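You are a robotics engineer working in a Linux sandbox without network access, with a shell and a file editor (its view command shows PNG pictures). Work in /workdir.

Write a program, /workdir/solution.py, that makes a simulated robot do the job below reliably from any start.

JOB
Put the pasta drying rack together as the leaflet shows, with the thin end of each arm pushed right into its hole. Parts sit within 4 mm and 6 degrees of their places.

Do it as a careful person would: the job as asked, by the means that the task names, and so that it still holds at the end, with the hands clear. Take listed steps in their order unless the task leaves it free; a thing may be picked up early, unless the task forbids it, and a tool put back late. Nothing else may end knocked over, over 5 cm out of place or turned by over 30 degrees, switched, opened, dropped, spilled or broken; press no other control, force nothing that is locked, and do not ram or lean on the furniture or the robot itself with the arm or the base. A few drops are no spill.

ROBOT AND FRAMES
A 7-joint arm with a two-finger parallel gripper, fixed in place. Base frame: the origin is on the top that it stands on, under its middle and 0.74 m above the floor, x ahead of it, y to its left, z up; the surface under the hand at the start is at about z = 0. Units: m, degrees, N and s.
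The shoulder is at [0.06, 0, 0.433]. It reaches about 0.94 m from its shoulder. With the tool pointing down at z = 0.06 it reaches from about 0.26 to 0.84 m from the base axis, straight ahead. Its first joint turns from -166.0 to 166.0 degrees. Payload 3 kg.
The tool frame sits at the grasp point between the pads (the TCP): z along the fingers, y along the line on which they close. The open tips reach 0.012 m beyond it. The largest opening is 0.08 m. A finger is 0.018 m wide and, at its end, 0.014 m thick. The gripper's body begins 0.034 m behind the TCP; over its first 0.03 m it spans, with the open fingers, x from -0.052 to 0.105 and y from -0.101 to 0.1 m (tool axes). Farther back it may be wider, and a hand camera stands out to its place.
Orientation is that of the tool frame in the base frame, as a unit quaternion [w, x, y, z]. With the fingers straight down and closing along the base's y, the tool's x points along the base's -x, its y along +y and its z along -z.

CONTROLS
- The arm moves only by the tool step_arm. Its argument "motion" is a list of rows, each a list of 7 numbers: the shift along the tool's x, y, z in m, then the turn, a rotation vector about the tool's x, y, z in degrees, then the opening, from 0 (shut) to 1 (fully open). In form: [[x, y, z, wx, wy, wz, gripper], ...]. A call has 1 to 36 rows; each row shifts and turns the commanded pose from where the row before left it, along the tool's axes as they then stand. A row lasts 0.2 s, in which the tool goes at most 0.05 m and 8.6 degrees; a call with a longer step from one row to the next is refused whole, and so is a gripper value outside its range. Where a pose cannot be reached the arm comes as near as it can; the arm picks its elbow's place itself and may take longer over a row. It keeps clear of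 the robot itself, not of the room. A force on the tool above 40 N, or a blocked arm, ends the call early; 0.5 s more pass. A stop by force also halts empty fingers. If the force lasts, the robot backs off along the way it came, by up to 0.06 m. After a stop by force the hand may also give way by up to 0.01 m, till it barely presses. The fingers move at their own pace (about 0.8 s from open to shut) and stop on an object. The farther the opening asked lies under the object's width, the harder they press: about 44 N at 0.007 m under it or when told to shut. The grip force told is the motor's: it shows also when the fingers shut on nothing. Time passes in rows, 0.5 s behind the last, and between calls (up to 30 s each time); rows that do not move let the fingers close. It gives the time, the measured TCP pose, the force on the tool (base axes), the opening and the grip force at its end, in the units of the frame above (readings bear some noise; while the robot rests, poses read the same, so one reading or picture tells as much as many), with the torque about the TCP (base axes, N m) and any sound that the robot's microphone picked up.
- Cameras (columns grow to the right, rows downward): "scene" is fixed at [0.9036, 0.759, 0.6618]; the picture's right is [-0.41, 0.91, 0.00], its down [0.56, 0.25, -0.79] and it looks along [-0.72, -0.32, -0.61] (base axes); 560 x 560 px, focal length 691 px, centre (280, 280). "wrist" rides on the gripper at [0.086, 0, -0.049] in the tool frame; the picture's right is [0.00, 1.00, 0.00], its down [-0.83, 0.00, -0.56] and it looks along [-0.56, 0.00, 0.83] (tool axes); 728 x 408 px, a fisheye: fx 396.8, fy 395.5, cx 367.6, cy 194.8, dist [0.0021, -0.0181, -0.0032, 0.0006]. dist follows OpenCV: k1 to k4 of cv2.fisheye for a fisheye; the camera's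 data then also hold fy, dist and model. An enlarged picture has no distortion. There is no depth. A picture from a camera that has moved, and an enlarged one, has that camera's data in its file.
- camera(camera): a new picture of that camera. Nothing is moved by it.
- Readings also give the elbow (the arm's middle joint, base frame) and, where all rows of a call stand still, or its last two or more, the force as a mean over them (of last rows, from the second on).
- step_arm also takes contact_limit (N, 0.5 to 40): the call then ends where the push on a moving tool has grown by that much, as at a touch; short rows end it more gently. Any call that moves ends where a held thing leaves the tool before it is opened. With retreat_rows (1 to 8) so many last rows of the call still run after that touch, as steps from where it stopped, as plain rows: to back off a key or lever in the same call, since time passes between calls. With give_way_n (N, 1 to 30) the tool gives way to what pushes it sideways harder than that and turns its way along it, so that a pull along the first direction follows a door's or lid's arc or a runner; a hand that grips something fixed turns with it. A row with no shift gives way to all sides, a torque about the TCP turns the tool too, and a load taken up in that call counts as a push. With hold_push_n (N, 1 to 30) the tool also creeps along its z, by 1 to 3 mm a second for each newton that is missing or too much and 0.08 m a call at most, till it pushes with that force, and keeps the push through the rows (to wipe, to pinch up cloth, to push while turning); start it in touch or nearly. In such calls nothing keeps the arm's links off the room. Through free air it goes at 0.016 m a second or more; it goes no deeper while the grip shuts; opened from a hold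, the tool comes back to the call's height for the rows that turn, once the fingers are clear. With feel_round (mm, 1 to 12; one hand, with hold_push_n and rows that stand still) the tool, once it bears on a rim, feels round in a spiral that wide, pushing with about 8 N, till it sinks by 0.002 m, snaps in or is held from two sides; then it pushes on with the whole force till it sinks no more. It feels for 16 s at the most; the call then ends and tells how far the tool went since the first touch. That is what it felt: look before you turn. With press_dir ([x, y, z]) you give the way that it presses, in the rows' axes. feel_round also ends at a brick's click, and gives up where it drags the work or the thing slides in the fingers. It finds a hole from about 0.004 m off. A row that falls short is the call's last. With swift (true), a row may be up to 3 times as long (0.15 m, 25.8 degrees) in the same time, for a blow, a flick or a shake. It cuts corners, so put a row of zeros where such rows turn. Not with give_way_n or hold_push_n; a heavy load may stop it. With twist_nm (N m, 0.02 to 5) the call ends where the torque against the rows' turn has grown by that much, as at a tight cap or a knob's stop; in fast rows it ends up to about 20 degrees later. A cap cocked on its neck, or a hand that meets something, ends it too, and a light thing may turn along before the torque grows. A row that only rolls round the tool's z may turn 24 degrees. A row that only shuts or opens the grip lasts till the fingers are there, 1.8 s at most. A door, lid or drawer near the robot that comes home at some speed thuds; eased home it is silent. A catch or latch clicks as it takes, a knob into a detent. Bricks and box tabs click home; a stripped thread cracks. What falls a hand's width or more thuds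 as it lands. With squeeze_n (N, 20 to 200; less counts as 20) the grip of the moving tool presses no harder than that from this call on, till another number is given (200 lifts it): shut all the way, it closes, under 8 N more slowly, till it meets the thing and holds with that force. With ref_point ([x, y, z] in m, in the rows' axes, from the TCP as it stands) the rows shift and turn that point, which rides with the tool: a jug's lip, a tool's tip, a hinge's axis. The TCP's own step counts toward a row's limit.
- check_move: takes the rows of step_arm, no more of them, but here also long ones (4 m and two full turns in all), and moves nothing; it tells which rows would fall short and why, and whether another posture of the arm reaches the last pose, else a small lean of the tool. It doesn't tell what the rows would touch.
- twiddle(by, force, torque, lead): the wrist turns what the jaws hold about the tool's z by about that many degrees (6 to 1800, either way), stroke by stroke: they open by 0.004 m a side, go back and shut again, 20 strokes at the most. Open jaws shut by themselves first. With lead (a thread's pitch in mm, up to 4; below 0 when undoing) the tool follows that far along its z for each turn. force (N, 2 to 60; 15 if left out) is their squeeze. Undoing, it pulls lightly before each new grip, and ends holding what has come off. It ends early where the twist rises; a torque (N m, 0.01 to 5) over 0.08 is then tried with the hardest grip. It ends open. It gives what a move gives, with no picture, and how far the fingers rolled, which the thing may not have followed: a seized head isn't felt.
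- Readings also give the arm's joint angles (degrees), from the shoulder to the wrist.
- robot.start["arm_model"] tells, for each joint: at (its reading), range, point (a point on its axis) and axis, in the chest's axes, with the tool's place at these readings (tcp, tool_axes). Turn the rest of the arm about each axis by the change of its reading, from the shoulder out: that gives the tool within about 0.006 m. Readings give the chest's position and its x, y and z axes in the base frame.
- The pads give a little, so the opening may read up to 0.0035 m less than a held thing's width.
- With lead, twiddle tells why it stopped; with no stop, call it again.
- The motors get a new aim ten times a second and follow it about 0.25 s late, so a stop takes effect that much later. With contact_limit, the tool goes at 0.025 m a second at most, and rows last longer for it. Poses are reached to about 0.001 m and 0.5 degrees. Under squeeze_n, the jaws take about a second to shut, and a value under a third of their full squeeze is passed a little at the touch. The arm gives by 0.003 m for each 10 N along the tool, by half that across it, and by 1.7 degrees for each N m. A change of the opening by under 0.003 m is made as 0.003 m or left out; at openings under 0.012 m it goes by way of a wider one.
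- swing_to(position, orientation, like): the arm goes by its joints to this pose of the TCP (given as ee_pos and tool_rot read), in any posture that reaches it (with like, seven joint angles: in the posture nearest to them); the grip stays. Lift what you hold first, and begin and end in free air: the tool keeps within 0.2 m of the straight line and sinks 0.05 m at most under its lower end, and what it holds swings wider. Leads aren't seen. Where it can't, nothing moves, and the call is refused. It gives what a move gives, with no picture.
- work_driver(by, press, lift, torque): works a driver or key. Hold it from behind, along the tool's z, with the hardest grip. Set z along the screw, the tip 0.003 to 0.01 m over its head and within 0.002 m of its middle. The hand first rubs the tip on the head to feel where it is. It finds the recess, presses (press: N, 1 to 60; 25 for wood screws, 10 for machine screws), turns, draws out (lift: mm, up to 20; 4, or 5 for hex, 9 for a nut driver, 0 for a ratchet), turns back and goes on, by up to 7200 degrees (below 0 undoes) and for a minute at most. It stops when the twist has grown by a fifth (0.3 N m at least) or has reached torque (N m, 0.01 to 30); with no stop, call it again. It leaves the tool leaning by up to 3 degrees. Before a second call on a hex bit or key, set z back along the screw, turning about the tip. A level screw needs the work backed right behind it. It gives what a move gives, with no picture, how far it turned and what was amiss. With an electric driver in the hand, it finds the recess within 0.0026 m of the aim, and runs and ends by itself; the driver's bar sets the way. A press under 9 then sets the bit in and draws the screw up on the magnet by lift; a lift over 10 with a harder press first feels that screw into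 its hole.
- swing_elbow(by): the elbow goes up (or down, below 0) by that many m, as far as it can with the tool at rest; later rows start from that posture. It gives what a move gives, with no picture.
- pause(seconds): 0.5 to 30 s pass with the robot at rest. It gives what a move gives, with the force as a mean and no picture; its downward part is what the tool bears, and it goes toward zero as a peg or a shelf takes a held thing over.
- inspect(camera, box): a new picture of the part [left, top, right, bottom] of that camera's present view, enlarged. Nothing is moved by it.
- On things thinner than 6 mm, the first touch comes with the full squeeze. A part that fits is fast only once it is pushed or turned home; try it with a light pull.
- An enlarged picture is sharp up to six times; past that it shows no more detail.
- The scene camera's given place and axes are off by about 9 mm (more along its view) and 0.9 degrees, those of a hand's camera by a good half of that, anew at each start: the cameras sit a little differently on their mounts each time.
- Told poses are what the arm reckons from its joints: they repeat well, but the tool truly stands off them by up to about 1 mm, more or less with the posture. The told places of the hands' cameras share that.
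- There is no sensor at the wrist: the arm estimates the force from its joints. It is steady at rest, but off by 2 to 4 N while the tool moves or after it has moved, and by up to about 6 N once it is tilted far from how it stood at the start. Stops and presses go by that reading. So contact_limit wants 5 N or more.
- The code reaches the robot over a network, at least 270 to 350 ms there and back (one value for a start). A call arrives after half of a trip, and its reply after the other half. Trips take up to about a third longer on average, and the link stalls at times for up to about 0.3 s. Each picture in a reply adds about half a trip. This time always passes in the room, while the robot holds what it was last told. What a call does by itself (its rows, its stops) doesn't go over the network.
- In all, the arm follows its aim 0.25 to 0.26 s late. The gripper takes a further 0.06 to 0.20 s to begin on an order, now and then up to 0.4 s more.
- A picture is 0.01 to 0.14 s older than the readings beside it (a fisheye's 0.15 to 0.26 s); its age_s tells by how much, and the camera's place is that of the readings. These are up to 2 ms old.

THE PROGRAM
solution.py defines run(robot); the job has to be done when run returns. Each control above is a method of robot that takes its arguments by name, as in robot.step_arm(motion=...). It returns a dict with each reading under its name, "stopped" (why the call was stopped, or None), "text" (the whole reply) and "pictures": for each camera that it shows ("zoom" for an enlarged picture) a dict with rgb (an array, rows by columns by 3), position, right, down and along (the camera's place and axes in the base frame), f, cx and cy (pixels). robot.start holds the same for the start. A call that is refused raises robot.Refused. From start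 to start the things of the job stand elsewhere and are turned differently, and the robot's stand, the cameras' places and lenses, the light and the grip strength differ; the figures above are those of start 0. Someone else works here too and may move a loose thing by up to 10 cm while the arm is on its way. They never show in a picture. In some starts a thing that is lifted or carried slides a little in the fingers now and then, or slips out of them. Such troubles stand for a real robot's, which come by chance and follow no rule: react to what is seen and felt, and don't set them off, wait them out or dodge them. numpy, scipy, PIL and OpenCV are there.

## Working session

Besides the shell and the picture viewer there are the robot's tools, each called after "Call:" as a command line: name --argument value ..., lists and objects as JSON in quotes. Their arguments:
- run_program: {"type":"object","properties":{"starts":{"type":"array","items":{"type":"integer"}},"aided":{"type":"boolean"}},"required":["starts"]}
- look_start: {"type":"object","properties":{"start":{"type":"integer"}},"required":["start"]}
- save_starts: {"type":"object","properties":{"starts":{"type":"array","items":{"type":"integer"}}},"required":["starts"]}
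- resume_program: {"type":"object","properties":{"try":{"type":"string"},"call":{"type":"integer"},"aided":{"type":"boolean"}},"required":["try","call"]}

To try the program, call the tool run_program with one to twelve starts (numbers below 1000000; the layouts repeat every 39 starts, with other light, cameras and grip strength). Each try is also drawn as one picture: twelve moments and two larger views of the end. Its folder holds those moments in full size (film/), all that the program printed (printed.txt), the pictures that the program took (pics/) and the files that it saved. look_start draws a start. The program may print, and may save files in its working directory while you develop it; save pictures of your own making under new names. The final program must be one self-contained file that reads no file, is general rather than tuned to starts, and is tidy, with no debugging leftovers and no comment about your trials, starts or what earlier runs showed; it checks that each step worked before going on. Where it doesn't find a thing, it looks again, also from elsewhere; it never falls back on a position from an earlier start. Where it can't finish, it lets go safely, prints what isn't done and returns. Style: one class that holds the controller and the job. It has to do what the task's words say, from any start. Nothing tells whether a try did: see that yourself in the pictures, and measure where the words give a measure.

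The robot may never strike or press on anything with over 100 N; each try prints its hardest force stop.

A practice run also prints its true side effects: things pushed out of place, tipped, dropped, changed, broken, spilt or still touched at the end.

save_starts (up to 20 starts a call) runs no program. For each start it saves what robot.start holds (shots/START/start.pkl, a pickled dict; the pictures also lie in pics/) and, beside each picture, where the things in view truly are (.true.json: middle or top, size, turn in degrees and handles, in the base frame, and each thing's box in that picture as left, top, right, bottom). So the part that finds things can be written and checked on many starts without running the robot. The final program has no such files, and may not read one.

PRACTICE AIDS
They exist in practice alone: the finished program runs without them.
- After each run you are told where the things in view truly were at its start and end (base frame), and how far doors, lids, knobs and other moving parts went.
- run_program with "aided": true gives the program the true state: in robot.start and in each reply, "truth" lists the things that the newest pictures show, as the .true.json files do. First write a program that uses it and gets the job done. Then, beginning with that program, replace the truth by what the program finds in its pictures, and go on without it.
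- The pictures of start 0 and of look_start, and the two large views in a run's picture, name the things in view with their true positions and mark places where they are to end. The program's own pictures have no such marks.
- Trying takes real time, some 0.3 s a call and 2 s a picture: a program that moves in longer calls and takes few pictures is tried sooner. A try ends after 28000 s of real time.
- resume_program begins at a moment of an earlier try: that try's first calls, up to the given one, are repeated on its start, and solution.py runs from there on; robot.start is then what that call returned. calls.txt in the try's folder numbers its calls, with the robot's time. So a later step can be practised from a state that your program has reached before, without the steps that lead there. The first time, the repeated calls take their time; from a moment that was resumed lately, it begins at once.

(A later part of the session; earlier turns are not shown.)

```bash
cd /workdir; ls; wc -l src/*.py dev/*.py tools/*.py; cat src/a_head.py src/b_motion.py
```

```text
dev
out
pics
runs
shots
solution.py
src
start0
tools
   234 src/a_head.py
   266 src/b_motion.py
   154 src/c_vision.py
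   125 src/d_find.py
   142 src/e_stock.py
   160 src/f_hands.py
   286 src/g_job.py
    69 dev/base.py
     4 dev/cal9.py
    10 dev/e1.py
    12 dev/e10.py
    16 dev/e11.py
    12 dev/e12.py
    21 dev/e2.py
    10 dev/e3.py
    14 dev/e4.py
    28 dev/e5.py
    41 dev/e6.py
    37 dev/e7.py
    10 dev/e8.py
    19 dev/e9.py
    17 dev/f1.py
    19 dev/f2.py
     2 dev/f3.py
     1 dev/full.py
    27 dev/kin.py
    93 dev/vis.py
    81 dev/x.py
     7 tools/bd.py
    28 tools/cal1.py
    13 tools/col.py
    22 tools/col2.py
    10 tools/ed.py
    33 tools/env.py
    28 tools/feas.py
    16 tools/gap.py
    18 tools/hand.py
    14 tools/hd.py
    19 tools/hole.py
    10 tools/ih.py
    13 tools/ih2.py
     9 tools/ih3.py
    14 tools/k1.py
    17 tools/leaf.py
     6 tools/lg.py
    12 tools/m.py
    18 tools/mont.py
    47 tools/off.py
    11 tools/ov.py
    12 tools/sch.py
    19 tools/st.py
     5 tools/st2.py
    25 tools/summ.py
    19 tools/why.py
    21 tools/why2.py
  2376 total
"""Puts the pasta drying rack together in the leaflet's order.

The post goes into the foot, the head onto the post, then come the four arms
that run square to the foot's sides and last the four diagonal ones.

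Poses are 4 x 4 matrices in the base frame unless they are named otherwise.
Lengths are in m, joint angles in radians and all other angles in degrees.
"""
import contextlib
import functools
import itertools

import cv2
import numpy as np
from scipy.sparse.csgraph import dijkstra
from scipy.spatial.transform import Rotation

X, Y, Z = np.eye(3)


def unit(v):
    return v / (np.linalg.norm(v, axis=-1, keepdims=True) + 1e-12)


def pose(rotation=np.eye(3), place=(0, 0, 0)):
    result = np.eye(4)
    result[:3, :3], result[:3, 3] = rotation, place
    return result


def shift(*place):
    return pose(place=np.hstack(place))


def turn(axis, degrees):
    return pose(cv2.Rodrigues(np.radians(degrees) * np.asarray(axis, float))[0])


def nudge(six):
    """The pose for a shift and a rotation vector in radians."""
    return pose(cv2.Rodrigues(np.asarray(six[3:], float))[0], six[:3])


def axes(place, x, z):
    """The pose at a place with that z axis, and its x axis as near to x as can be."""
    z = unit(z)
    y = unit(np.cross(z, x))
    return pose(np.column_stack([np.cross(y, z), y, z]), place)


def apply(frame, points):
    return np.asarray(points) @ frame[:3, :3].T + frame[:3, 3]


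def heading(v):
    return np.degrees(np.arctan2(v[1], v[0]))


def gap(a, b):
    """Distance and angle between two poses."""
    angle = Rotation.from_matrix(a[:3, :3].T @ b[:3, :3]).magnitude()
    return np.linalg.norm(a[:3, 3] - b[:3, 3]), np.degrees(angle)


def between(a, b, step, degrees):
    """Evenly spaced poses on the straight way from a to b, without a."""
    distance, angle = gap(a, b)
    count = int(max(1, np.ceil(distance / step - 1e-6), np.ceil(angle / degrees - 1e-6)))
    spin = Rotation.from_matrix(a[:3, :3].T @ b[:3, :3]).as_rotvec()
    return [pose(a[:3, :3] @ cv2.Rodrigues(spin * t)[0], a[:3, 3] + t * (b[:3, 3] - a[:3, 3]))
            for t in np.arange(1, count + 1) / count]


def ramp(value, none, full):
    return np.clip((value - none) / (full - none), 0, 1)


def prism(sides, *levels):
    """Corners of a convex body round z, from (distance of its faces, height) pairs."""
    a = 2 * np.pi * (np.arange(sides) + 0.5) / sides
    ring = np.column_stack([np.cos(a), np.sin(a), 0 * a]) / np.cos(np.pi / sides)
    return np.vstack([radius * ring + height * Z for radius, height in levels])


def block(half, radius, middle=(0, 0, 0)):
    """Corners of a box with rounded edges."""
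    signs = np.array(list(itertools.product((-1, 1), repeat=3)))
    ways = unit(np.array([w for w in itertools.product(range(3), repeat=3) if max(w) == 2], float))
    return (signs[:, None] * (np.array(half) - radius + radius * ways)).reshape(-1, 3) + middle


def rim(x, y, width, weights):
    """Four strips round a rectangle, for a pattern."""
    return [(strip, weights) for strip in ((-x, x, y, y + width), (-x, x, -y - width, -y),
                                           (x, x + width, -y, y), (-x - width, -x, -y, y))]


def balls(radius, first, last=None, count=1):
    """A row of spheres, as x, y, z, radius."""
    return [(*p, radius) for p in np.linspace(first, first if last is None else last, count)]


# The kit. The foot's and the head's frames lie in their undersides, the post's in
# its middle and an arm's in its thin tip; z runs along the post, and toward that tip.
KIT = {'foot': 1, 'post': 1, 'head': 1, 'arm': 8}
BOARD_HALF, BOARD_TOP = (0.33, 0.15), 0.012
RAIL_TOP, RAILS_Y = 0.024, (-0.09, 0.0)
FOOT_HALF, FOOT_HEIGHT = 0.088, 0.034
POST_HALF, POST_REACH, TENON_HALF, TENON = 0.013, 0.114, 0.008, 0.024
HEAD_HALF, HEAD_HEIGHT, HOLE_HEIGHT, HOLE_SLOPE = 0.029, 0.047, 0.0368, 2.0
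ARM_RADIUS, ARM_LENGTH, PIN_RADIUS, PIN = 0.005, 0.1695, 0.004, 0.0172

# Each part as convex pieces, for finding its outline in a picture.
SHAPES = {
    'board': [block((*BOARD_HALF, BOARD_TOP / 2), 0.002, Z * BOARD_TOP / 2)],
    'foot': [block((FOOT_HALF, FOOT_HALF, FOOT_HEIGHT / 2), 0.003, Z * FOOT_HEIGHT / 2)],
    'post': [block((POST_HALF, POST_HALF, POST_REACH - TENON), 0.002),
             prism(4, (TENON_HALF - 0.0015, -POST_REACH), (TENON_HALF, 0.0015 - POST_REACH),
                   (TENON_HALF, POST_REACH - 0.0015), (TENON_HALF - 0.0015, POST_REACH))],
    'head': [prism(8, (HEAD_HALF - 0.0015, 0), (HEAD_HALF, 0.0015),
                   (HEAD_HALF, HEAD_HEIGHT - 0.0015), (HEAD_HALF - 0.0015, HEAD_HEIGHT))],
    'arm': [prism(24, (ARM_RADIUS - 0.001, -ARM_LENGTH), (ARM_RADIUS, 0.001 - ARM_LENGTH),
                  (ARM_RADIUS, -PIN)),
            prism(24, (PIN_RADIUS, -PIN), (PIN_RADIUS, -0.0012), (PIN_RADIUS - 0.0012, 0))],
}

# Flat faces within that outline whose rims show from near by.
FACES = {'head': [prism(8, (HEAD_HALF - 0.0015, HEAD_HEIGHT))]}

# Each part as boxes (frame, half sizes, padding) where it is in the way, and as spheres when held.
BOXES = {
    'foot': [(shift(Z * FOOT_HEIGHT / 2), (FOOT_HALF, FOOT_HALF, FOOT_HEIGHT / 2), 0)],
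    'post': [(np.eye(4), (POST_HALF, POST_HALF, POST_REACH), 0)],
    'head': [(shift(Z * HEAD_HEIGHT / 2) @ turn(Z, 45 * k), (HEAD_HALF, 0.012, HEAD_HEIGHT / 2), 0)
             for k in range(4)],
    'arm': [(shift(-Z * ARM_LENGTH / 2), (0, 0, ARM_LENGTH / 2 - 0.003), ARM_RADIUS)],
}
LOADS = {
    'post': balls(0.018, -0.1 * Z, 0.1 * Z, 11),
    'head': balls(0.034, 0.021 * Z, 0.026 * Z, 2),
    'arm': balls(0.006, -0.165 * Z, -0.005 * Z, 21),
}

# What each thing looks like from above: rectangles (x from, x to, y from, y to), each with
# what speaks for and against it there, as weights of table, board, pale and dark wood.
PALE, DARK = np.eye(4)[2:]
PATTERNS = {
    'board': [((-0.33, 0.33, -0.15, 0.15), (-1, 1, 0, 0)), ((-0.29, 0.29, -0.13, 0.04), (PALE + DARK) / 2)]
    + rim(0.335, 0.155, 0.035, (0.1, -0.1, 0, 0)),
    'foot': [((-0.085, 0.085, -0.085, 0.085), DARK)] + rim(0.092, 0.092, 0.012, -DARK / 4),
    'post': [((-0.11, 0.11, -0.011, 0.011), PALE)] + rim(0.118, 0.018, 0.012, -PALE / 3),
    'head': [((-0.022, 0.022, -0.022, 0.022), DARK)] + rim(0.035, 0.035, 0.01, -DARK / 4),
    'arm': [((-0.082, 0.082, -0.003, 0.003), PALE)] + rim(0.087, 0.007, 0.005, -PALE / 4),
}
# The height at which each pattern is sought, the size of the cells and the angles to try.
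SEARCHES = {'board': (0.012, 0.008, range(0, 360, 3)), 'foot': (0.046, 0.004, range(0, 90, 2)),
            'post': (0.03, 0.003, range(0, 180, 3)), 'head': (0.045, 0.003, range(0, 90, 30)),
            'arm': (0.025, 0.002, range(0, 180, 2))}
# How far a part that was seen lying may be off, along and about its own axes.
SPREADS = {'board': (0.01, 0.01, 0.0002, 0.02, 0.02, 2), 'foot': (0.01, 0.01, 0.0002, 0.02, 0.02, 3),
           'head': (0.006, 0.006, 0.0003, 0.1, 0.1, 6), 'post': (0.002, 0.005, 0.005, 3, 1, 1),
           'arm': (0.002, 0.005, 0.005, 3, 1, 0)}

# The robot as spheres: the links by the joint that carries them, measured from the
# shoulder with the arm straight up, and the hand in the tool frame.
UPRIGHT = np.radians([0, 0, 0, 0, 0, 180, 0])
LINKS = {
    2: balls(0.065, (0, 0, 0.12), (0, 0, 0.22), 3) + balls(0.06, (0.08, 0.055, 0.316)),
    3: balls(0.06, (0.08, -0.055, 0.316), (0.08, 0, 0.316), 2)
    + balls(0.06, (0.05, -0.03, 0.37), (0, 0, 0.43), 2),
    4: balls(0.058, (0, 0, 0.47), (0, 0.03, 0.53), 3) + balls(0.036, (0, 0.075, 0.56), (0, 0.092, 0.65), 4)
    + balls(0.053, (0, 0.08, 0.7), (0, 0.03, 0.7), 3),
    5: balls(0.053, (0, -0.005, 0.7), (0.088, 0, 0.7), 4) + balls(0.048, (0.088, 0, 0.738), (0.088, 0, 0.67), 3),
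}
HAND = (balls(0.046, (0, 0, -0.155), (0, 0, -0.135), 2)
        + balls(0.028, (-0.018, -0.066, -0.133), (0.018, -0.066, -0.133), 2)
        + balls(0.014, (0, 0.06, -0.125), (0, 0.1, -0.12), 3)
        + balls(0.027, (0, -0.078, -0.092), (0, 0.078, -0.092), 6)
        + balls(0.025, (0, -0.08, -0.068), (0, 0.08, -0.068), 7)
        + balls(0.013, (-0.007, -0.089, -0.049), (-0.007, 0.089, -0.049), 12)
        + balls(0.013, (0.007, -0.089, -0.049), (0.007, 0.089, -0.049), 12)
        + balls(0.021, (-0.04, 0, -0.061), (-0.04, 0, -0.076), 2)
        + balls(0.013, (0.04, 0, -0.092), (0.075, 0, -0.078), 3) + balls(0.022, (0.097, 0, -0.067)))
FINGER = ([(x, y, z, 0.0045) for x in (-0.005, 0.005) for y in (0.004, 0.01) for z in (0.0075, 0, -0.007)]
          + balls(0.0105, (0, 0.012, -0.017), (0, 0.016, -0.029), 2))
FINGER_BOXES = [(0.007, 0.002, (0.0095, 0.007, 0.01)), (0.014, -0.022, (0.0105, 0.013, 0.016))]
FULL_OPENING = 0.08
SIGHT = 30  # from the tool's z to the middle of the view that the fingers leave free
MOUNT_SPREAD = (0.006, 0.006, 0.009, 0.6, 0.6, 0.6)

# For each part the opening with which it is approached and its width between the pads.
OPENINGS = {'post': 0.044, 'head': FULL_OPENING, 'arm': 0.022}
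WIDTHS = {'post': 2 * POST_HALF, 'head': 2 * HEAD_HALF, 'arm': 2 * ARM_RADIUS}
ROLLS = (0, 10, -10, 25, -25, 45, -45)  # of the hand about an arm that it puts in
ENTRY_SLOPE = 4.0  # a little steeper than the hole, which tips up as the post gives
SAG = 500  # degrees that a free arm hangs for each m that it stands out
SEATED = 0.0015  # the widest gap between the head and the shoulder of an arm that is right in
RELAY_COST = 20
# Where the camera looks, one after another, for the parts: x and y on the board, the
# distance, and the way that the hand faces with the leeway in that.
OUTLOOKS = [(0, -0.01, 0.46, 90, 0), (-0.17, -0.04, 0.33, 0, 0), (0.17, -0.04, 0.33, 0, 0),
            (0, -0.2, 0.4, 90, 180), (-0.3, -0.2, 0.35, 90, 180), (0.3, -0.2, 0.35, 90, 180),
            (0.35, 0.05, 0.35, 90, 180), (-0.35, 0.05, 0.35, 90, 180), (0, 0.08, 0.4, 90, 180)]


def middle_of(kind, place):
    return apply(place, BOXES[kind][0][0][:3, 3])


class RackBuilder:
    """Drives the robot through the job."""

    def __init__(self, robot):
        self.robot = robot
        self.random = np.random.default_rng(0)
        self.held = None
        self.read(robot.start)
        self.aim = self.tool.copy()
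        self.opening = FULL_OPENING
        self.model_arm(robot.start)
        self.lens = self.keep(robot.start['pictures']['wrist'])
        self.wrist = np.linalg.inv(self.tool) @ self.lens['frame']
        self.mount = np.eye(4)
        self.board = None
        self.parts = {}
        self.loose_arms = []
        self.filled = set()
        self.fixed = set()
        self.bare = []
        self.standing_out = {}
        self.source = self.way_out = None
        self.misfits = 0
        self.next_hole = None
        self.stale = True

    # ---- The arm's kinematics ----

    def model_arm(self, start):
        model, chest = start['arm_model'], np.array(start['chest position'])
        self.reference, self.limits = np.radians(model['at']), np.radians(model['range'])
        self.pivots, self.hinges = np.array(model['point']) + chest, unit(np.array(model['axis']))
        self.twists = np.zeros((7, 4, 4))
        for twist, pivot, hinge in zip(self.twists, self.pivots, self.hinges):
            twist[:3, :3], twist[:3, 3] = np.cross(np.eye(3), hinge), np.cross(pivot, hinge)
        self.flange = axes(np.array(model['tcp']) + chest, *np.array(model['tool_axes'])[[0, 2]])
        upright = self.links(UPRIGHT[None])[0]
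        self.link_balls = {
            joint: np.c_[apply(np.linalg.inv(upright[joint]), np.array(row)[:, :3] + self.pivots[1]),
                         np.array(row)[:, 3]]
            for joint, row in LINKS.items()}

    def links(self, postures):
        """How each link is moved from the reference posture."""
        angle = (postures - self.reference)[..., None, None]
        moves = np.eye(4) + np.sin(angle) * self.twists + (1 - np.cos(angle)) * (self.twists @ self.twists)
        for joint in range(1, 7):
            moves[:, joint] = moves[:, joint - 1] @ moves[:, joint]
        return moves

    def forward(self, postures):
        """The tool's poses and Jacobians."""
        moves = self.links(postures)
        tools = moves[:, 6] @ self.flange
        hinges = (moves[..., :3, :3] @ self.hinges[..., None])[..., 0]
        pivots = (moves[..., :3, :3] @ self.pivots[..., None])[..., 0] + moves[..., :3, 3]
        columns = np.concatenate([np.cross(hinges, tools[:, None, :3, 3] - pivots), hinges], 2)
        return tools, columns.transpose(0, 2, 1)

    def solve(self, targets, postures, rounds, spare):
        """Moves postures to the targets by the least joint motion, as the robot does."""
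        low, high = self.limits[:, 0] + spare, self.limits[:, 1] - spare
        for _ in range(rounds):
            tools, jacobian = self.forward(postures)
            spin = Rotation.from_matrix(targets[:, :3, :3] @ tools[:, :3, :3].transpose(0, 2, 1))
            error = np.c_[targets[:, :3, 3] - tools[:, :3, 3], spin.as_rotvec()]
            normal = jacobian @ jacobian.transpose(0, 2, 1) + 1e-4 * np.eye(6)
            step = (jacobian.transpose(0, 2, 1) @ np.linalg.solve(normal, error[..., None]))[..., 0]
            step /= np.maximum(1, np.abs(step).max(1, keepdims=True) / 0.4)
            postures = np.clip(postures + step, low, high)
        return postures, np.linalg.norm(error * [1, 1, 1, 0.1, 0.1, 0.1], axis=1) < 5e-4

    # ---- What is in the way ----

    @staticmethod
    def boxes(things, margin=0):
        """The boxes, as (frame, half sizes, padding), of things given as (kind, pose)."""
        return [(place @ frame, half, padding + margin)
                for kind, place in things for frame, half, padding in BOXES[kind]]

    def things(self):
        """The parts whose places are known, as (kind, pose)."""
        arms = self.loose_arms + [self.seat(hole) for hole in self.filled]
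        return list(self.parts.items()) + [('arm', arm) for arm in arms]

    def home(self, kind):
        """Where the post or the head belongs."""
        height = POST_REACH - TENON if kind == 'post' else 2 * (POST_REACH - TENON)
        return self.parts['foot'] @ shift(Z * (FOOT_HEIGHT + height))

    def seat(self, hole, slope=HOLE_SLOPE, out=0):
        """Where the arm of that hole belongs. The even holes lie square to the foot's sides."""
        mouth = self.parts['head'] @ turn(Z, 45 * hole) @ shift(HEAD_HALF, 0, HOLE_HEIGHT)
        return mouth @ turn(Y, -90 - slope) @ shift((PIN - out) * Z)

    def rails(self):
        """The boxes of the notched strips on which the arms are laid out."""
        return [(self.board @ shift(side * 0.2125, y, 0.0195), (0.086, 0.006, 0.0075), 0)
                for side in (-1, 1) for y in RAILS_Y]

    def obstacles(self):
        boxes = [(shift(0, 0, -0.5), (3, 3, 0.5), 0),
                 (shift(-0.03, 0.04, 0.05), (0.185, 0.2, 0.05), 0),
                 (shift(-0.165, 0.15, 0.7), (0, 0, 0.7), 0.06)]
        if self.board is not None:
            # Behind the board stand the leaflet, cloths and the wall.
            near = [(np.eye(4), (*BOARD_HALF, BOARD_TOP), 0),
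                    (shift(-0.27, 0.168, 0) @ turn(X, 56) @ shift(0, 0.16, -0.1), (0.3, 0.16, 0.1), 0),
                    (shift(0.17, 0.3, 0), (0.16, 0.1, 0.03), 0.02),
                    (shift(0.17, 0.3, 0), (0.1, 0.04, 0.08), 0.035),
                    (shift(0, 0.9, 0), (3, 0.5, 3), 0)]
            boxes += [(self.board @ frame, half, padding) for frame, half, padding in near] + self.rails()
        return boxes + self.boxes(self.things())

    def clearance(self, postures, opening=None, loaded=True, boxes=None):
        """The least room round the robot and its load; the upper links count as a little thicker."""
        finger = np.array(FINGER) + [0, (self.opening if opening is None else opening) / 2, 0, 0]
        hand = np.vstack([np.array(HAND) + [0, 0, 0, 0.003], finger, finger * [1, -1, 1, 1]])
        if self.held and loaded:
            load = np.array(LOADS[self.held[0]])
            hand = np.vstack([hand, np.c_[apply(self.held[1], load[:, :3]), load[:, 3]]])
        rows = {joint: row + [0, 0, 0, 0.01] for joint, row in self.link_balls.items()}
        rows[6] = np.c_[apply(self.flange, hand[:, :3]), hand[:, 3]]
        moves = self.links(postures)
        centres = np.concatenate([moves[:, joint, :3, :3] @ row[:, :3].T + moves[:, joint, :3, 3:]
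                                  for joint, row in rows.items()], 2).astype(np.float32)
        radii = np.concatenate([row[:, 3] for row in rows.values()]).astype(np.float32)
        far_end = len(rows[2]) + len(rows[3])
        trunk = centres[:, :, far_end:] - self.pivots[1][:, None]
        trunk[:, 2] = np.maximum(trunk[:, 2] - 0.1, 0)
        return np.minimum((np.linalg.norm(trunk, axis=1) - 0.13 - radii[far_end:]).min(1),
                          self.room(centres, radii, self.obstacles() if boxes is None else boxes))

    @staticmethod
    def room(centres, radii, boxes):
        """For each of several sets of spheres (centres as columns), the least distance to the boxes."""
        room = np.full(len(centres), np.inf)
        for frame, half, padding in boxes:
            back = np.linalg.inv(frame).astype(np.float32)
            out = np.abs(back[:3, :3] @ centres + back[:3, 3:]) - np.float32(half)[:, None]
            distance = np.sqrt((np.maximum(out, 0) ** 2).sum(1)) + np.minimum(out.max(1), 0)
            room = np.minimum(room, (distance - radii).min(1) - padding)
        return room

    # ---- Planning ----

    def seeds(self, tool):
        """Postures to start from, with the elbow and the wrist to either side."""
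        bearing = heading(tool[:3, 3] - 0.2 * tool[:3, 2])
        roll = (bearing + 180 - heading(np.cross(tool[:3, 1], -Z)) + 225) % 360 - 225
        guesses = [(bearing + side, 20, -side, 115, 0, 50, last) for side in (0, -35, 35, -70, 70)
                   for last in (roll, roll + 360 * (1 if roll < -45 else -1)) if -290 < last < 200]
        return np.vstack([np.clip(np.radians(guesses), *self.limits.T), self.joints])

    def choose(self, strokes, costs, opening=None, least=0.001, loaded=1):
        """Ranks ways to run one of several strokes (equally long lists of tool poses).

        Returns (stroke's number, posture at its first pose, cost), best first. The load
        is minded on the first `loaded` poses only.
        """
        strokes = np.array(strokes)
        seeds = [self.seeds(stroke[0]) for stroke in strokes]
        which = np.repeat(np.arange(len(strokes)), [len(s) for s in seeds])
        postures, good = self.solve(strokes[which, 0], np.vstack(seeds), 25, 0.12)
        which, first = which[good], postures[good]
        postures, room, ease = first, np.full(len(first), np.inf), np.full(len(first), np.inf)
        for k in range(strokes.shape[1]):
            if not len(which):
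                return []
            postures, good = self.solve(strokes[which, k], postures, 6, 0.07)
            here = self.clearance(postures, opening, k < loaded)
            room = np.minimum(room, here)
            stiffness = np.linalg.svd(self.forward(postures)[1], compute_uv=False)[:, -1]
            spare = np.minimum(postures - self.limits[:, 0], self.limits[:, 1] - postures).min(1)
            ease = np.minimum(ease, np.minimum(stiffness / 0.12, spare / 0.35))
            good &= (here > (max(least, 0.008) if k == 0 else least)) & (ease > 0.2) & (postures[:, 5] < 2.3)
            which, first, postures, room, ease = (a[good] for a in (which, first, postures, room, ease))
        cost = (np.asarray(costs)[which] + 2 * (1 - np.minimum(room / 0.012, 1)) ** 2
                + 3 * (1 - np.minimum(ease, 1)) ** 2 + 0.08 * np.linalg.norm(first - self.joints, axis=1)
                + 0.15 * first[:, 2] ** 2 + 0.05 * first[:, 4] ** 2)
        return [(which[k], first[k], cost[k]) for k in np.argsort(cost)]

    def route(self, goal):
        """Postures through which straight joint motions lead to the goal, or None."""
        ends = np.array([self.joints, goal])
        end_room = self.clearance(ends)
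        end_places = self.forward(ends)[0][:, :3, 3]

        def is_free(a, b, wanted):
            postures = np.linspace(a, b, 2 + int(np.abs(a - b) @ [36, 36, 30, 24, 12, 12, 8]))
            away = np.linalg.norm(self.forward(postures)[0][:, None, :3, 3] - end_places, axis=2)
            needed = np.minimum(wanted, (np.minimum(end_room, wanted) - 0.003 + 0.08 * away).min(1))
            return (self.clearance(postures[::6]) > needed[::6]).all() and (self.clearance(postures) > needed).all()

        for wanted, count in ((0.03, 200), (0.015, 400), (0.006, 600)):
            if is_free(*ends, wanted):
                return [goal]
            share = np.clip(self.random.uniform(-0.5, 1.5, (count, 1)), 0, 1)
            size = self.random.uniform(0.1, 1, (count, 1))
            scatter = self.random.normal([0, -0.35, 0, -0.1, 0, 0, 0], [0.4, 0.3, 0.3, 0.3, 0.3, 0.3, 0.3], (count, 7))
            nodes = np.clip(ends[0] + share * (ends[1] - ends[0]) + size * scatter,
                            self.limits[:, 0] + 0.1, self.limits[:, 1] - 0.1)
            nodes = np.vstack([ends, nodes[(self.clearance(nodes) > wanted) & (nodes[:, 5] < 2.2)]])
            lengths = np.linalg.norm((nodes[:, None] - nodes) * [1, 1, 0.8, 0.8, 0.4, 0.4, 0.3], axis=2) + 0.25
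            lengths = lengths ** 1.3
            checked = set()
            while len(checked) < 2 * count:
                before = dijkstra(lengths, indices=1, return_predecessors=True)[1]
                if before[0] < 0:
                    break
                path = [0]
                while path[-1] != 1:
                    path.append(before[path[-1]])
                for a, b in zip(path, path[1:]):
                    if (a, b) not in checked:
                        checked.add((a, b))
                        if not is_free(nodes[a], nodes[b], wanted):
                            lengths[a, b] = lengths[b, a] = np.inf
                            break
                else:
                    return list(nodes[path[1:]])
        return None

    # ---- Moving ----

    def read(self, reply):
        w, x, y, z = reply['tool_rot']
        self.tool = pose(Rotation.from_quat([x, y, z, w]).as_matrix(), reply['ee_pos'])
        self.joints = np.radians(reply['joint angles'])
        self.width = reply['grip_width']
        if self.held and self.width < WIDTHS[self.held[0]] - 0.006:
            kind, self.held, self.aim = self.held[0], None, self.tool.copy()
            raise RuntimeError(f'The {kind} slipped out of the fingers.')
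        return reply

    def run_rows(self, poses, **options):
        """Commands the tool through the poses. Returns whether it got to the last one."""
        rows, before = [], self.aim
        for target in poses:
            step = np.linalg.inv(before) @ target
            spin = Rotation.from_matrix(step[:3, :3]).as_rotvec(degrees=True)
            rows.append([*step[:3, 3].tolist(), *spin.tolist(), self.opening / FULL_OPENING])
            before = target
        for k in range(0, len(rows), 36):
            reply = self.read(self.robot.step_arm(motion=rows[k:k + 36], **options))
            if reply['stopped']:
                break
        distance, angle = gap(self.tool, before)
        arrived = not reply['stopped'] and distance < 0.008 and angle < 3
        self.aim = before if arrived else self.tool.copy()
        return arrived

    def glide(self, target, step=0.02, **options):
        return self.run_rows(between(self.aim, target, step, 4) + [target], **options)

    def set_opening(self, opening, **options):
        self.opening = opening
        self.run_rows([self.aim] * 2, **options)

    def swing(self, posture):
        """Goes to a posture by the joints, in pieces that keep the tool near a straight line."""
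        places = self.forward(np.linspace(self.joints, posture, 9))[0][:, :3, 3]
        bow = np.linalg.norm(places - np.linspace(places[0], places[-1], 9), axis=1).max()
        if bow > 0.08 or places[:, 2].min() < places[[0, -1], 2].min() - 0.025:
            return self.swing((self.joints + posture) / 2) and self.swing(posture)
        target = self.forward(posture[None])[0][0]
        x, y, z, w = Rotation.from_matrix(target[:3, :3]).as_quat().tolist()
        try:
            reply = self.read(self.robot.swing_to(position=target[:3, 3].tolist(), orientation=[w, x, y, z],
                                                  like=np.degrees(posture).tolist()))
        except self.robot.Refused:
            return False
        arrived = not reply['stopped'] and gap(self.tool, target)[0] < 0.008
        self.aim = target if arrived else self.tool.copy()
        if reply['stopped']:
            raise RuntimeError('The arm was stopped on its way.')
        return arrived

    def go(self, strokes, costs, travel=None, **options):
        """Takes the tool to the start of the best stroke, with the fingers set to `travel` if given.

        Returns that stroke's number, or None.
        """
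        ranked = self.choose(strokes, costs, **options)
        if ranked and travel not in (None, self.opening):
            self.set_opening(travel)
        for number, posture, _ in ranked[:2] + ranked[2::max(1, len(ranked) // 4)]:
            path = self.route(posture)
            if path is not None and all(self.swing(step) for step in path):
                return number
        return None
```

```bash
cd /workdir; cat src/c_vision.py src/d_find.py
```

```text
    # ---- Pictures ----

    def keep(self, picture):
        """Adds the told camera pose, the hand's state and a smoothed copy to a picture."""
        frame = pose(np.column_stack([picture[key] for key in ('right', 'down', 'along')]), picture['position'])
        smooth = cv2.GaussianBlur(picture['rgb'].astype(np.float32), (0, 0), 0.8)
        return dict(picture, frame=frame, smooth=smooth, width=self.width, load=self.held, mounted=True)

    def picture(self):
        return self.keep(self.robot.camera(camera='wrist')['pictures']['wrist'])

    def zoom(self, points, border=0.008):
        """An enlarged wrist picture of the part of the view that shows these points."""
        seen = apply(np.linalg.inv(self.tool @ self.wrist @ self.mount), points)
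        pixels = self.project(self.lens, seen)
        size = np.array(self.lens['rgb'].shape[1::-1])
        reach = np.ptp(np.clip(pixels, 0, size), axis=0).max() / 2 + border * self.lens['f'] / seen[:, 2].mean()
        reach = np.clip(reach, 40, size[1] / 2)
        middle = np.clip((pixels.min(0) + pixels.max(0)) / 2, reach, size - reach)
        box = np.r_[middle - reach, middle + reach].round().astype(int).tolist()
        return self.keep(self.robot.inspect(camera='wrist', box=box)['pictures']['zoom'])

    def eye(self, picture):
        """Where the camera truly stood."""
        return picture['frame'] @ self.mount if picture['mounted'] else picture['frame']

    def hand_in(self, picture):
        return picture['frame'] @ np.linalg.inv(self.wrist)

    @staticmethod
    def project(picture, points):
        """Pixels of points given in the camera's frame."""
        flat = points[..., :2] / np.maximum(points[..., 2:], 1e-4)
        if 'dist' in picture:
            radius = np.linalg.norm(flat, axis=-1, keepdims=True) + 1e-9
            angle = np.arctan(radius)
            flat = flat * angle * np.polyval([*picture['dist'][::-1], 1], angle ** 2) / radius
        return flat * [picture['f'], picture.get('fy', picture['f'])] + [picture['cx'] - 0.5, picture['cy'] - 0.5]

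    def in_sight(self, picture, points, boxes=()):
        """Which points lie in the picture with neither the hand nor one of the boxes before them."""
        eye = self.eye(picture)
        seen = apply(np.linalg.inv(eye), points)
        pixels = self.project(picture, seen)
        clear = (seen[:, 2] > 0.015) & ((pixels > 3) & (pixels < np.array(picture['rgb'].shape[1::-1]) - 4)).all(1)
        boxes = list(boxes)
        if picture['mounted']:
            for side, (y, z, half) in itertools.product((-1, 1), FINGER_BOXES):
                frame = self.hand_in(picture) @ shift(0, side * (picture['width'] / 2 + y), z)
                boxes.append((frame, half, 0.0015))
            if picture['load']:
                kind, grip = picture['load']
                boxes += self.boxes([(kind, self.hand_in(picture) @ grip)], 0.001)
        for frame, half, padding in boxes:
            back = np.linalg.inv(frame)
            origin = apply(back, eye[:3, 3])
            rays = apply(back, points) - origin + 1e-12
            hits = (np.array([-1, 1])[:, None, None] * (np.array(half) + padding) - origin) / rays
            enter, leave = hits.min(0).max(1), hits.max(0).min(1)
            clear &= (enter > leave) | (enter > 1) | (leave < 0)
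        return clear

    # ---- Measuring parts by their outlines ----

    def outline(self, picture, kind, place):
        """Points along a part's outline in its own frame, their normals in the picture, and which are on its rim."""
        view = np.linalg.inv(self.eye(picture)) @ place
        near = np.linalg.norm(view[:3, 3]) < picture['f'] / 4000
        pieces = [apply(view, corners) for corners in SHAPES[kind] + FACES.get(kind, []) * int(near)]
        solids = set(range(len(SHAPES[kind])))
        flats = [np.float32(piece[:, :2] / np.maximum(piece[:, 2:], 0.002)) for piece in pieces]
        hulls = [cv2.convexHull(flat, returnPoints=False).ravel() for flat in flats]
        points, normals, rims = [], [], []
        for k, (piece, hull) in enumerate(zip(pieces, hulls)):
            first, along = piece[hull], piece[np.roll(hull, -1)] - piece[hull]
            lengths = np.linalg.norm(self.project(picture, first + along) - self.project(picture, first), axis=1)
            ends = np.r_[0, np.cumsum(np.minimum(lengths, 3000) + 1e-6)]
            side, share = np.divmod(np.interp(np.arange(2, ends[-1], 5), ends, np.arange(len(ends))), 1)
            side = side.astype(int)
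            on = first[side] + share[:, None] * along[side]
            tangent = unit(self.project(picture, on + 1e-4 * unit(along[side])) - self.project(picture, on))
            outer = np.ones(len(on), bool)
            for other in solids - {k} if k in solids else ():
                ring = flats[other][hulls[other]]
                out = unit((np.roll(ring, -1, 0) - ring)[:, ::-1] * [1, -1])
                outer &= (((on[:, :2] / on[:, 2:])[:, None] - ring) * out).sum(2).max(1) > 2 / picture['f']
            points.append(on[outer])
            normals.append(tangent[outer, ::-1] * [1, -1])
            rims += [k in solids] * outer.sum()
        return apply(np.linalg.inv(view), np.vstack(points)), np.vstack(normals), np.array(rims, bool)

    @staticmethod
    def edges(picture, pixels, normals, reach):
        """How far along each normal the best edge lies, in pixels, and whether there is one."""
        steps = np.arange(-reach - 1.5, reach + 1.6, 0.5)
        profile = 0
        for aside in (-1.5, 0, 1.5):
            spots = np.float32(pixels[:, None] + steps[:, None] * normals[:, None]
                               + aside * normals[:, None, ::-1] * [1, -1])
            profile += cv2.remap(picture['smooth'], spots[..., 0], spots[..., 1], cv2.INTER_CUBIC,
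                                 borderMode=cv2.BORDER_REPLICATE) / 3
        change, steps = profile[:, 2:] - profile[:, :-2], steps[1:-1]
        strength = np.sqrt((change ** 2).sum(2) + 2 * (change[..., 0] - change[..., 2]) ** 2)
        left, here, right = strength[:, :-2], strength[:, 1:-1], strength[:, 2:]
        score = here * ((here >= left) & (here > right)) * np.exp(-0.5 * (steps[1:-1] / reach) ** 2)
        best = np.arange(len(pixels)), score.argmax(1)
        bend = np.minimum(left[best] - 2 * here[best] + right[best], -1e-6)
        return steps[1:-1][best[1]] + 0.25 * (left[best] - right[best]) / bend, score[best] > 4

    def fit(self, things, pictures, reach, boxes=(), calibrate=False):
        """Lays the outlines of things on the edges in the pictures.

        Each thing is (kind, guessed pose, spread), the spread being how far the guess may be
        off along and about its own axes (m, degrees). With calibrate, the wrist camera's seat
        is fitted too. Returns for each thing its pose and the share of its outline on edges.
        """
        spreads = np.array([spread for _, _, spread in things] + [MOUNT_SPREAD], float)
        spreads[:, 3:] = np.radians(spreads[:, 3:])
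        spreads = spreads.ravel() * np.repeat([1] * len(things) + [calibrate], 6)
        moves, mount = np.zeros((len(things) + 1, 6)), self.mount
        for reach in [*np.geomspace(reach, 0.0006, 2 + int(np.log2(reach / 0.0004))), 0.0004, 0.0004]:
            rows, misses, support = [], [], np.zeros((len(things), 2))
            for (k, (kind, guess, _)), picture in itertools.product(enumerate(things), pictures):
                place = guess @ nudge(moves[k])
                points, normals, on_rim = self.outline(picture, kind, place)
                shown = self.in_sight(picture, apply(place, points), boxes)
                if shown.sum() < 5:
                    continue
                view = np.linalg.inv(self.eye(picture)) @ place
                points, normals, seen = points[shown], normals[shown], apply(view, points[shown])
                pixels = self.project(picture, seen)
                window = max(2.0, reach * picture['f'] / np.median(np.linalg.norm(seen, axis=1)))
                miss, found = self.edges(picture, pixels, normals, window)
                support[k] += np.exp(-(2 * miss[found] / window) ** 2).sum(), on_rim[shown].sum()
                slope = np.column_stack([((self.project(picture, seen + 1e-6 * way) - pixels) * normals).sum(1) / 1e-6
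                                         for way in np.eye(3)])
                own = slope @ view[:3, :3]
                row = np.zeros((len(miss), len(moves), 6))
                row[:, k] = np.c_[own, np.cross(points, own)]
                row[:, -1] = -np.c_[slope, np.cross(seen, slope)] * picture['mounted']
                rows.append(row[found].reshape(-1, len(spreads)) * spreads / (window / 4))
                misses.append(miss[found] / (window / 4))
            if not rows:
                break
            rows, misses = np.vstack(rows), np.concatenate(misses)
            so_far, step = moves.ravel() / np.maximum(spreads, 1e-12), np.zeros(len(spreads))
            for softness in (4, 2, 1, 1, 1, 1):
                weighted = rows.T * 0.15 / (1 + ((rows @ step - misses) / softness) ** 2)
                step = np.linalg.solve(weighted @ rows + np.eye(len(step)), weighted @ misses - so_far)
            moves += (step * spreads).reshape(-1, 6)
            self.mount = mount @ nudge(moves[-1])
        return [(guess @ nudge(move), hits / max(count, 30))
                for (_, guess, _), move, (hits, count) in zip(things, moves, support)]

    # ---- Finding things by their colours ----

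    def along_sight(self, picture, points, height):
        """The points slid along their lines of sight to that height."""
        eye = self.eye(picture)[:3, 3]
        return eye + (points - eye) * (eye[2] - height) / (eye[2] - points[..., 2:])

    def chart(self, picture, frame, reach, cell, boxes=()):
        """Maps of how much a square on a level plane looks like the table, the board and pale and dark wood."""
        side = np.arange(-round(reach / cell), round(reach / cell) + 1) * cell
        points = apply(frame, np.dstack([*np.meshgrid(side, side), np.zeros((len(side),) * 2)]))
        pixels = np.float32(self.project(picture, apply(np.linalg.inv(self.eye(picture)), points)))
        shown = self.in_sight(picture, self.along_sight(picture, points.reshape(-1, 3), BOARD_TOP), boxes)
        sample = np.log(picture['smooth'][::4, ::4].reshape(-1, 3) + 2)
        low, high = np.percentile(sample[:, 1], [55, 85])
        white = np.median(sample[(sample[:, 1] >= low) & (sample[:, 1] <= high)], axis=0)
        tint = np.log(cv2.remap(picture['smooth'], pixels[..., 0], pixels[..., 1], cv2.INTER_LINEAR) + 2) - white
        red, green, blue = tint.transpose(2, 0, 1)
        warmth = red - blue
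        wood = ramp(warmth, 0.15, 0.3) * ramp(green - blue, 0.08, 0.16) * ramp(red - green, -0.1, 0)
        pale = ramp(green + 4 * (2 * green - red - blue), -0.6, -0.2)
        maps = [ramp(np.abs(warmth), 0.2, 0.1) * ramp(green, -0.6, -0.35),
                ramp(warmth, -0.06, -0.14) * ramp(green, -1.5, -1.1) * ramp(green - blue, 0.1, 0),
                wood * pale, wood * (1 - pale)]
        return np.float32(np.dstack(maps) * shown.reshape(*green.shape, 1))

    @staticmethod
    def search(maps, cell, pattern, angles):
        """How well a pattern matches the maps at each cell, and at which angle it does best."""
        reach = max(np.hypot(*np.abs(np.reshape(box, (2, 2))).max(1)) for box, _ in pattern)
        x, y = np.meshgrid(*[np.arange(-int(reach / cell) - 1, int(reach / cell) + 2) * cell] * 2)
        best, best_angle = np.full(maps.shape[:2], -np.inf), np.zeros(maps.shape[:2])
        for angle in angles:
            c, s = np.cos(np.radians(angle)), np.sin(np.radians(angle))
            u, v, kernel = c * x + s * y, c * y - s * x, 0
            for (left, right, near, far), weights in pattern:
                inside = ramp(np.minimum(np.minimum(u - left, right - u), np.minimum(v - near, far - v)),
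                              -cell / 2, cell / 2)
                kernel += np.float32(inside[..., None] / inside.sum() * weights)
            score = sum(cv2.filter2D(maps[..., k], -1, kernel[..., k], borderType=cv2.BORDER_CONSTANT)
                        for k in range(4) if kernel[..., k].any())
            best_angle[score > best], best = angle, np.maximum(score, best)
        return best, best_angle

    def matches(self, kind, picture, frame, reach, boxes=()):
        """Where round a frame a thing's pattern matches, best first. The poses' x runs along the pattern's."""
        height, cell, angles = SEARCHES[kind]
        frame = frame @ shift(Z * height)
        score, angle = self.search(self.chart(picture, frame, reach, cell, boxes), cell, PATTERNS[kind], angles)
        rows, columns = np.nonzero((score >= cv2.dilate(score, np.ones((5, 5)))) & (score > 0.5))
        middle = len(score) // 2
        return [frame @ shift((c - middle) * cell, (r - middle) * cell, 0) @ turn(Z, angle[r, c])
                for r, c in sorted(zip(rows, columns), key=lambda spot: -score[spot])]

    def floors(self, point):
        """The heights of what a part may be resting on at a point, the likeliest first."""
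        x, y, _ = apply(np.linalg.inv(self.board), point)
        on_foot = 'foot' in self.parts and np.abs(
            apply(np.linalg.inv(self.parts['foot']), point)[:2]).max() < FOOT_HALF + 0.015
        outside = max(abs(x) - BOARD_HALF[0], abs(y) - BOARD_HALF[1])
        options = [(BOARD_TOP + FOOT_HEIGHT, on_foot), (RAIL_TOP, 0.12 < abs(x) < 0.31 and -0.15 < y < 0.06),
                   (BOARD_TOP, outside < 0.015), (0, outside > -0.015)]
        return [height for height, possible in options if possible]

    def guesses(self, kind, picture, match):
        """The poses that a thing may have whose pattern matched there."""
        middle, along = match[:3, 3], match[:3, 0]
        if kind in ('board', 'foot'):
            return [axes(middle * [1, 1, 0] + Z * BOARD_TOP * (kind == 'foot'), along, Z)]
        if kind == 'head':
            return [axes(self.along_sight(picture, middle, floor + 0.028) - 0.028 * Z, along, Z) @ turn(Z, yaw)
                    for floor in self.floors(middle) for yaw in (0, 15, 30)]
        radius, half = (POST_HALF, POST_REACH) if kind == 'post' else (ARM_RADIUS, ARM_LENGTH / 2)
        ends = middle - half * along, middle + half * along
        heights = [(floor, floor) for floor in self.floors(middle)]
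        heights += [pair for pair in itertools.product(*map(self.floors, ends)) if pair[0] != pair[1]]
        poses = []
        for pair in heights:
            a, b = (self.along_sight(picture, end, floor + radius) for end, floor in zip(ends, pair))
            level = axes((a + b) / 2, Z, b - a)
            core = np.linspace(a, b, 30)
            if self.room(core.T[None], radius, self.rails()).item() > -0.004:
                poses += [level] if kind == 'post' else [level @ turn(X, flip) @ shift(Z * half) for flip in (0, 180)]
        return poses

    def best_fit(self, kind, guesses, pictures, reach, boxes=(), spread=None):
        """The best fit from several guesses, the likeliest first, and how well it lies on edges."""
        spread = SPREADS[kind] if spread is None else spread
        fits = [self.fit([(kind, guess, spread)], pictures, reach, boxes)[0] for guess in guesses]
        return max(zip(fits, itertools.count()), key=lambda pair: pair[0][1] - 0.003 * pair[1],
                   default=[(None, 0)])[0]

    def spot(self, kind, pictures, count=1):
        """Finds up to so many more parts of a kind."""
        found = []
        for picture in pictures:
            known = [(k, place) for k, place in self.things() if k != 'foot' or kind == 'head']
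            masks = self.boxes(known + [(kind, place) for place in found], 0.002)
            for match in self.matches(kind, picture, self.board @ shift(0, -0.1, 0), 0.6, masks)[:count + 3]:
                if len(found) < count and apply(np.linalg.inv(self.board), match[:3, 3])[1] < 0.2:
                    place, support = self.best_fit(kind, self.guesses(kind, picture, match), pictures, 0.006,
                                                   self.boxes(known))
                    others = found + [other for k, other in known if k == kind]
                    if support > 0.5 and all(np.linalg.norm(middle_of(kind, place) - middle_of(kind, other)) > 0.006
                                             for other in others):
                        found.append(place)
            if len(found) == count:
                break
        return found

    def view(self, target, distance, facing, spread=180, lean=0):
        """Moves so that the wrist camera sees a point from that distance, if it can.

        The camera's side of the hand points toward `facing`, give or take `spread`, and
        the line of sight leans that way by about `lean`.
        """
        sight = self.wrist[:3, 3] + distance * turn(Y, -SIGHT)[:3, 2]
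        poses, costs = [], []
        for yaw, pitch, bank in itertools.product(range(-150, 181, 30), (0, -15, 12), (0, -15, 15, -30, 30)):
            if abs(yaw) <= spread or (spread == 0 and yaw == 180):
                down = turn(Z, facing + yaw) @ turn(X, 180)
                poses.append([shift(target) @ down @ turn(X, bank) @ turn(Y, SIGHT + lean + pitch) @ shift(-sight)])
                costs.append(abs(pitch) / 20 + abs(bank) / 25 + (abs(yaw) / 120 if 0 < spread < 180 else 0))
        return self.go(poses, costs, least=0.02) is not None
```

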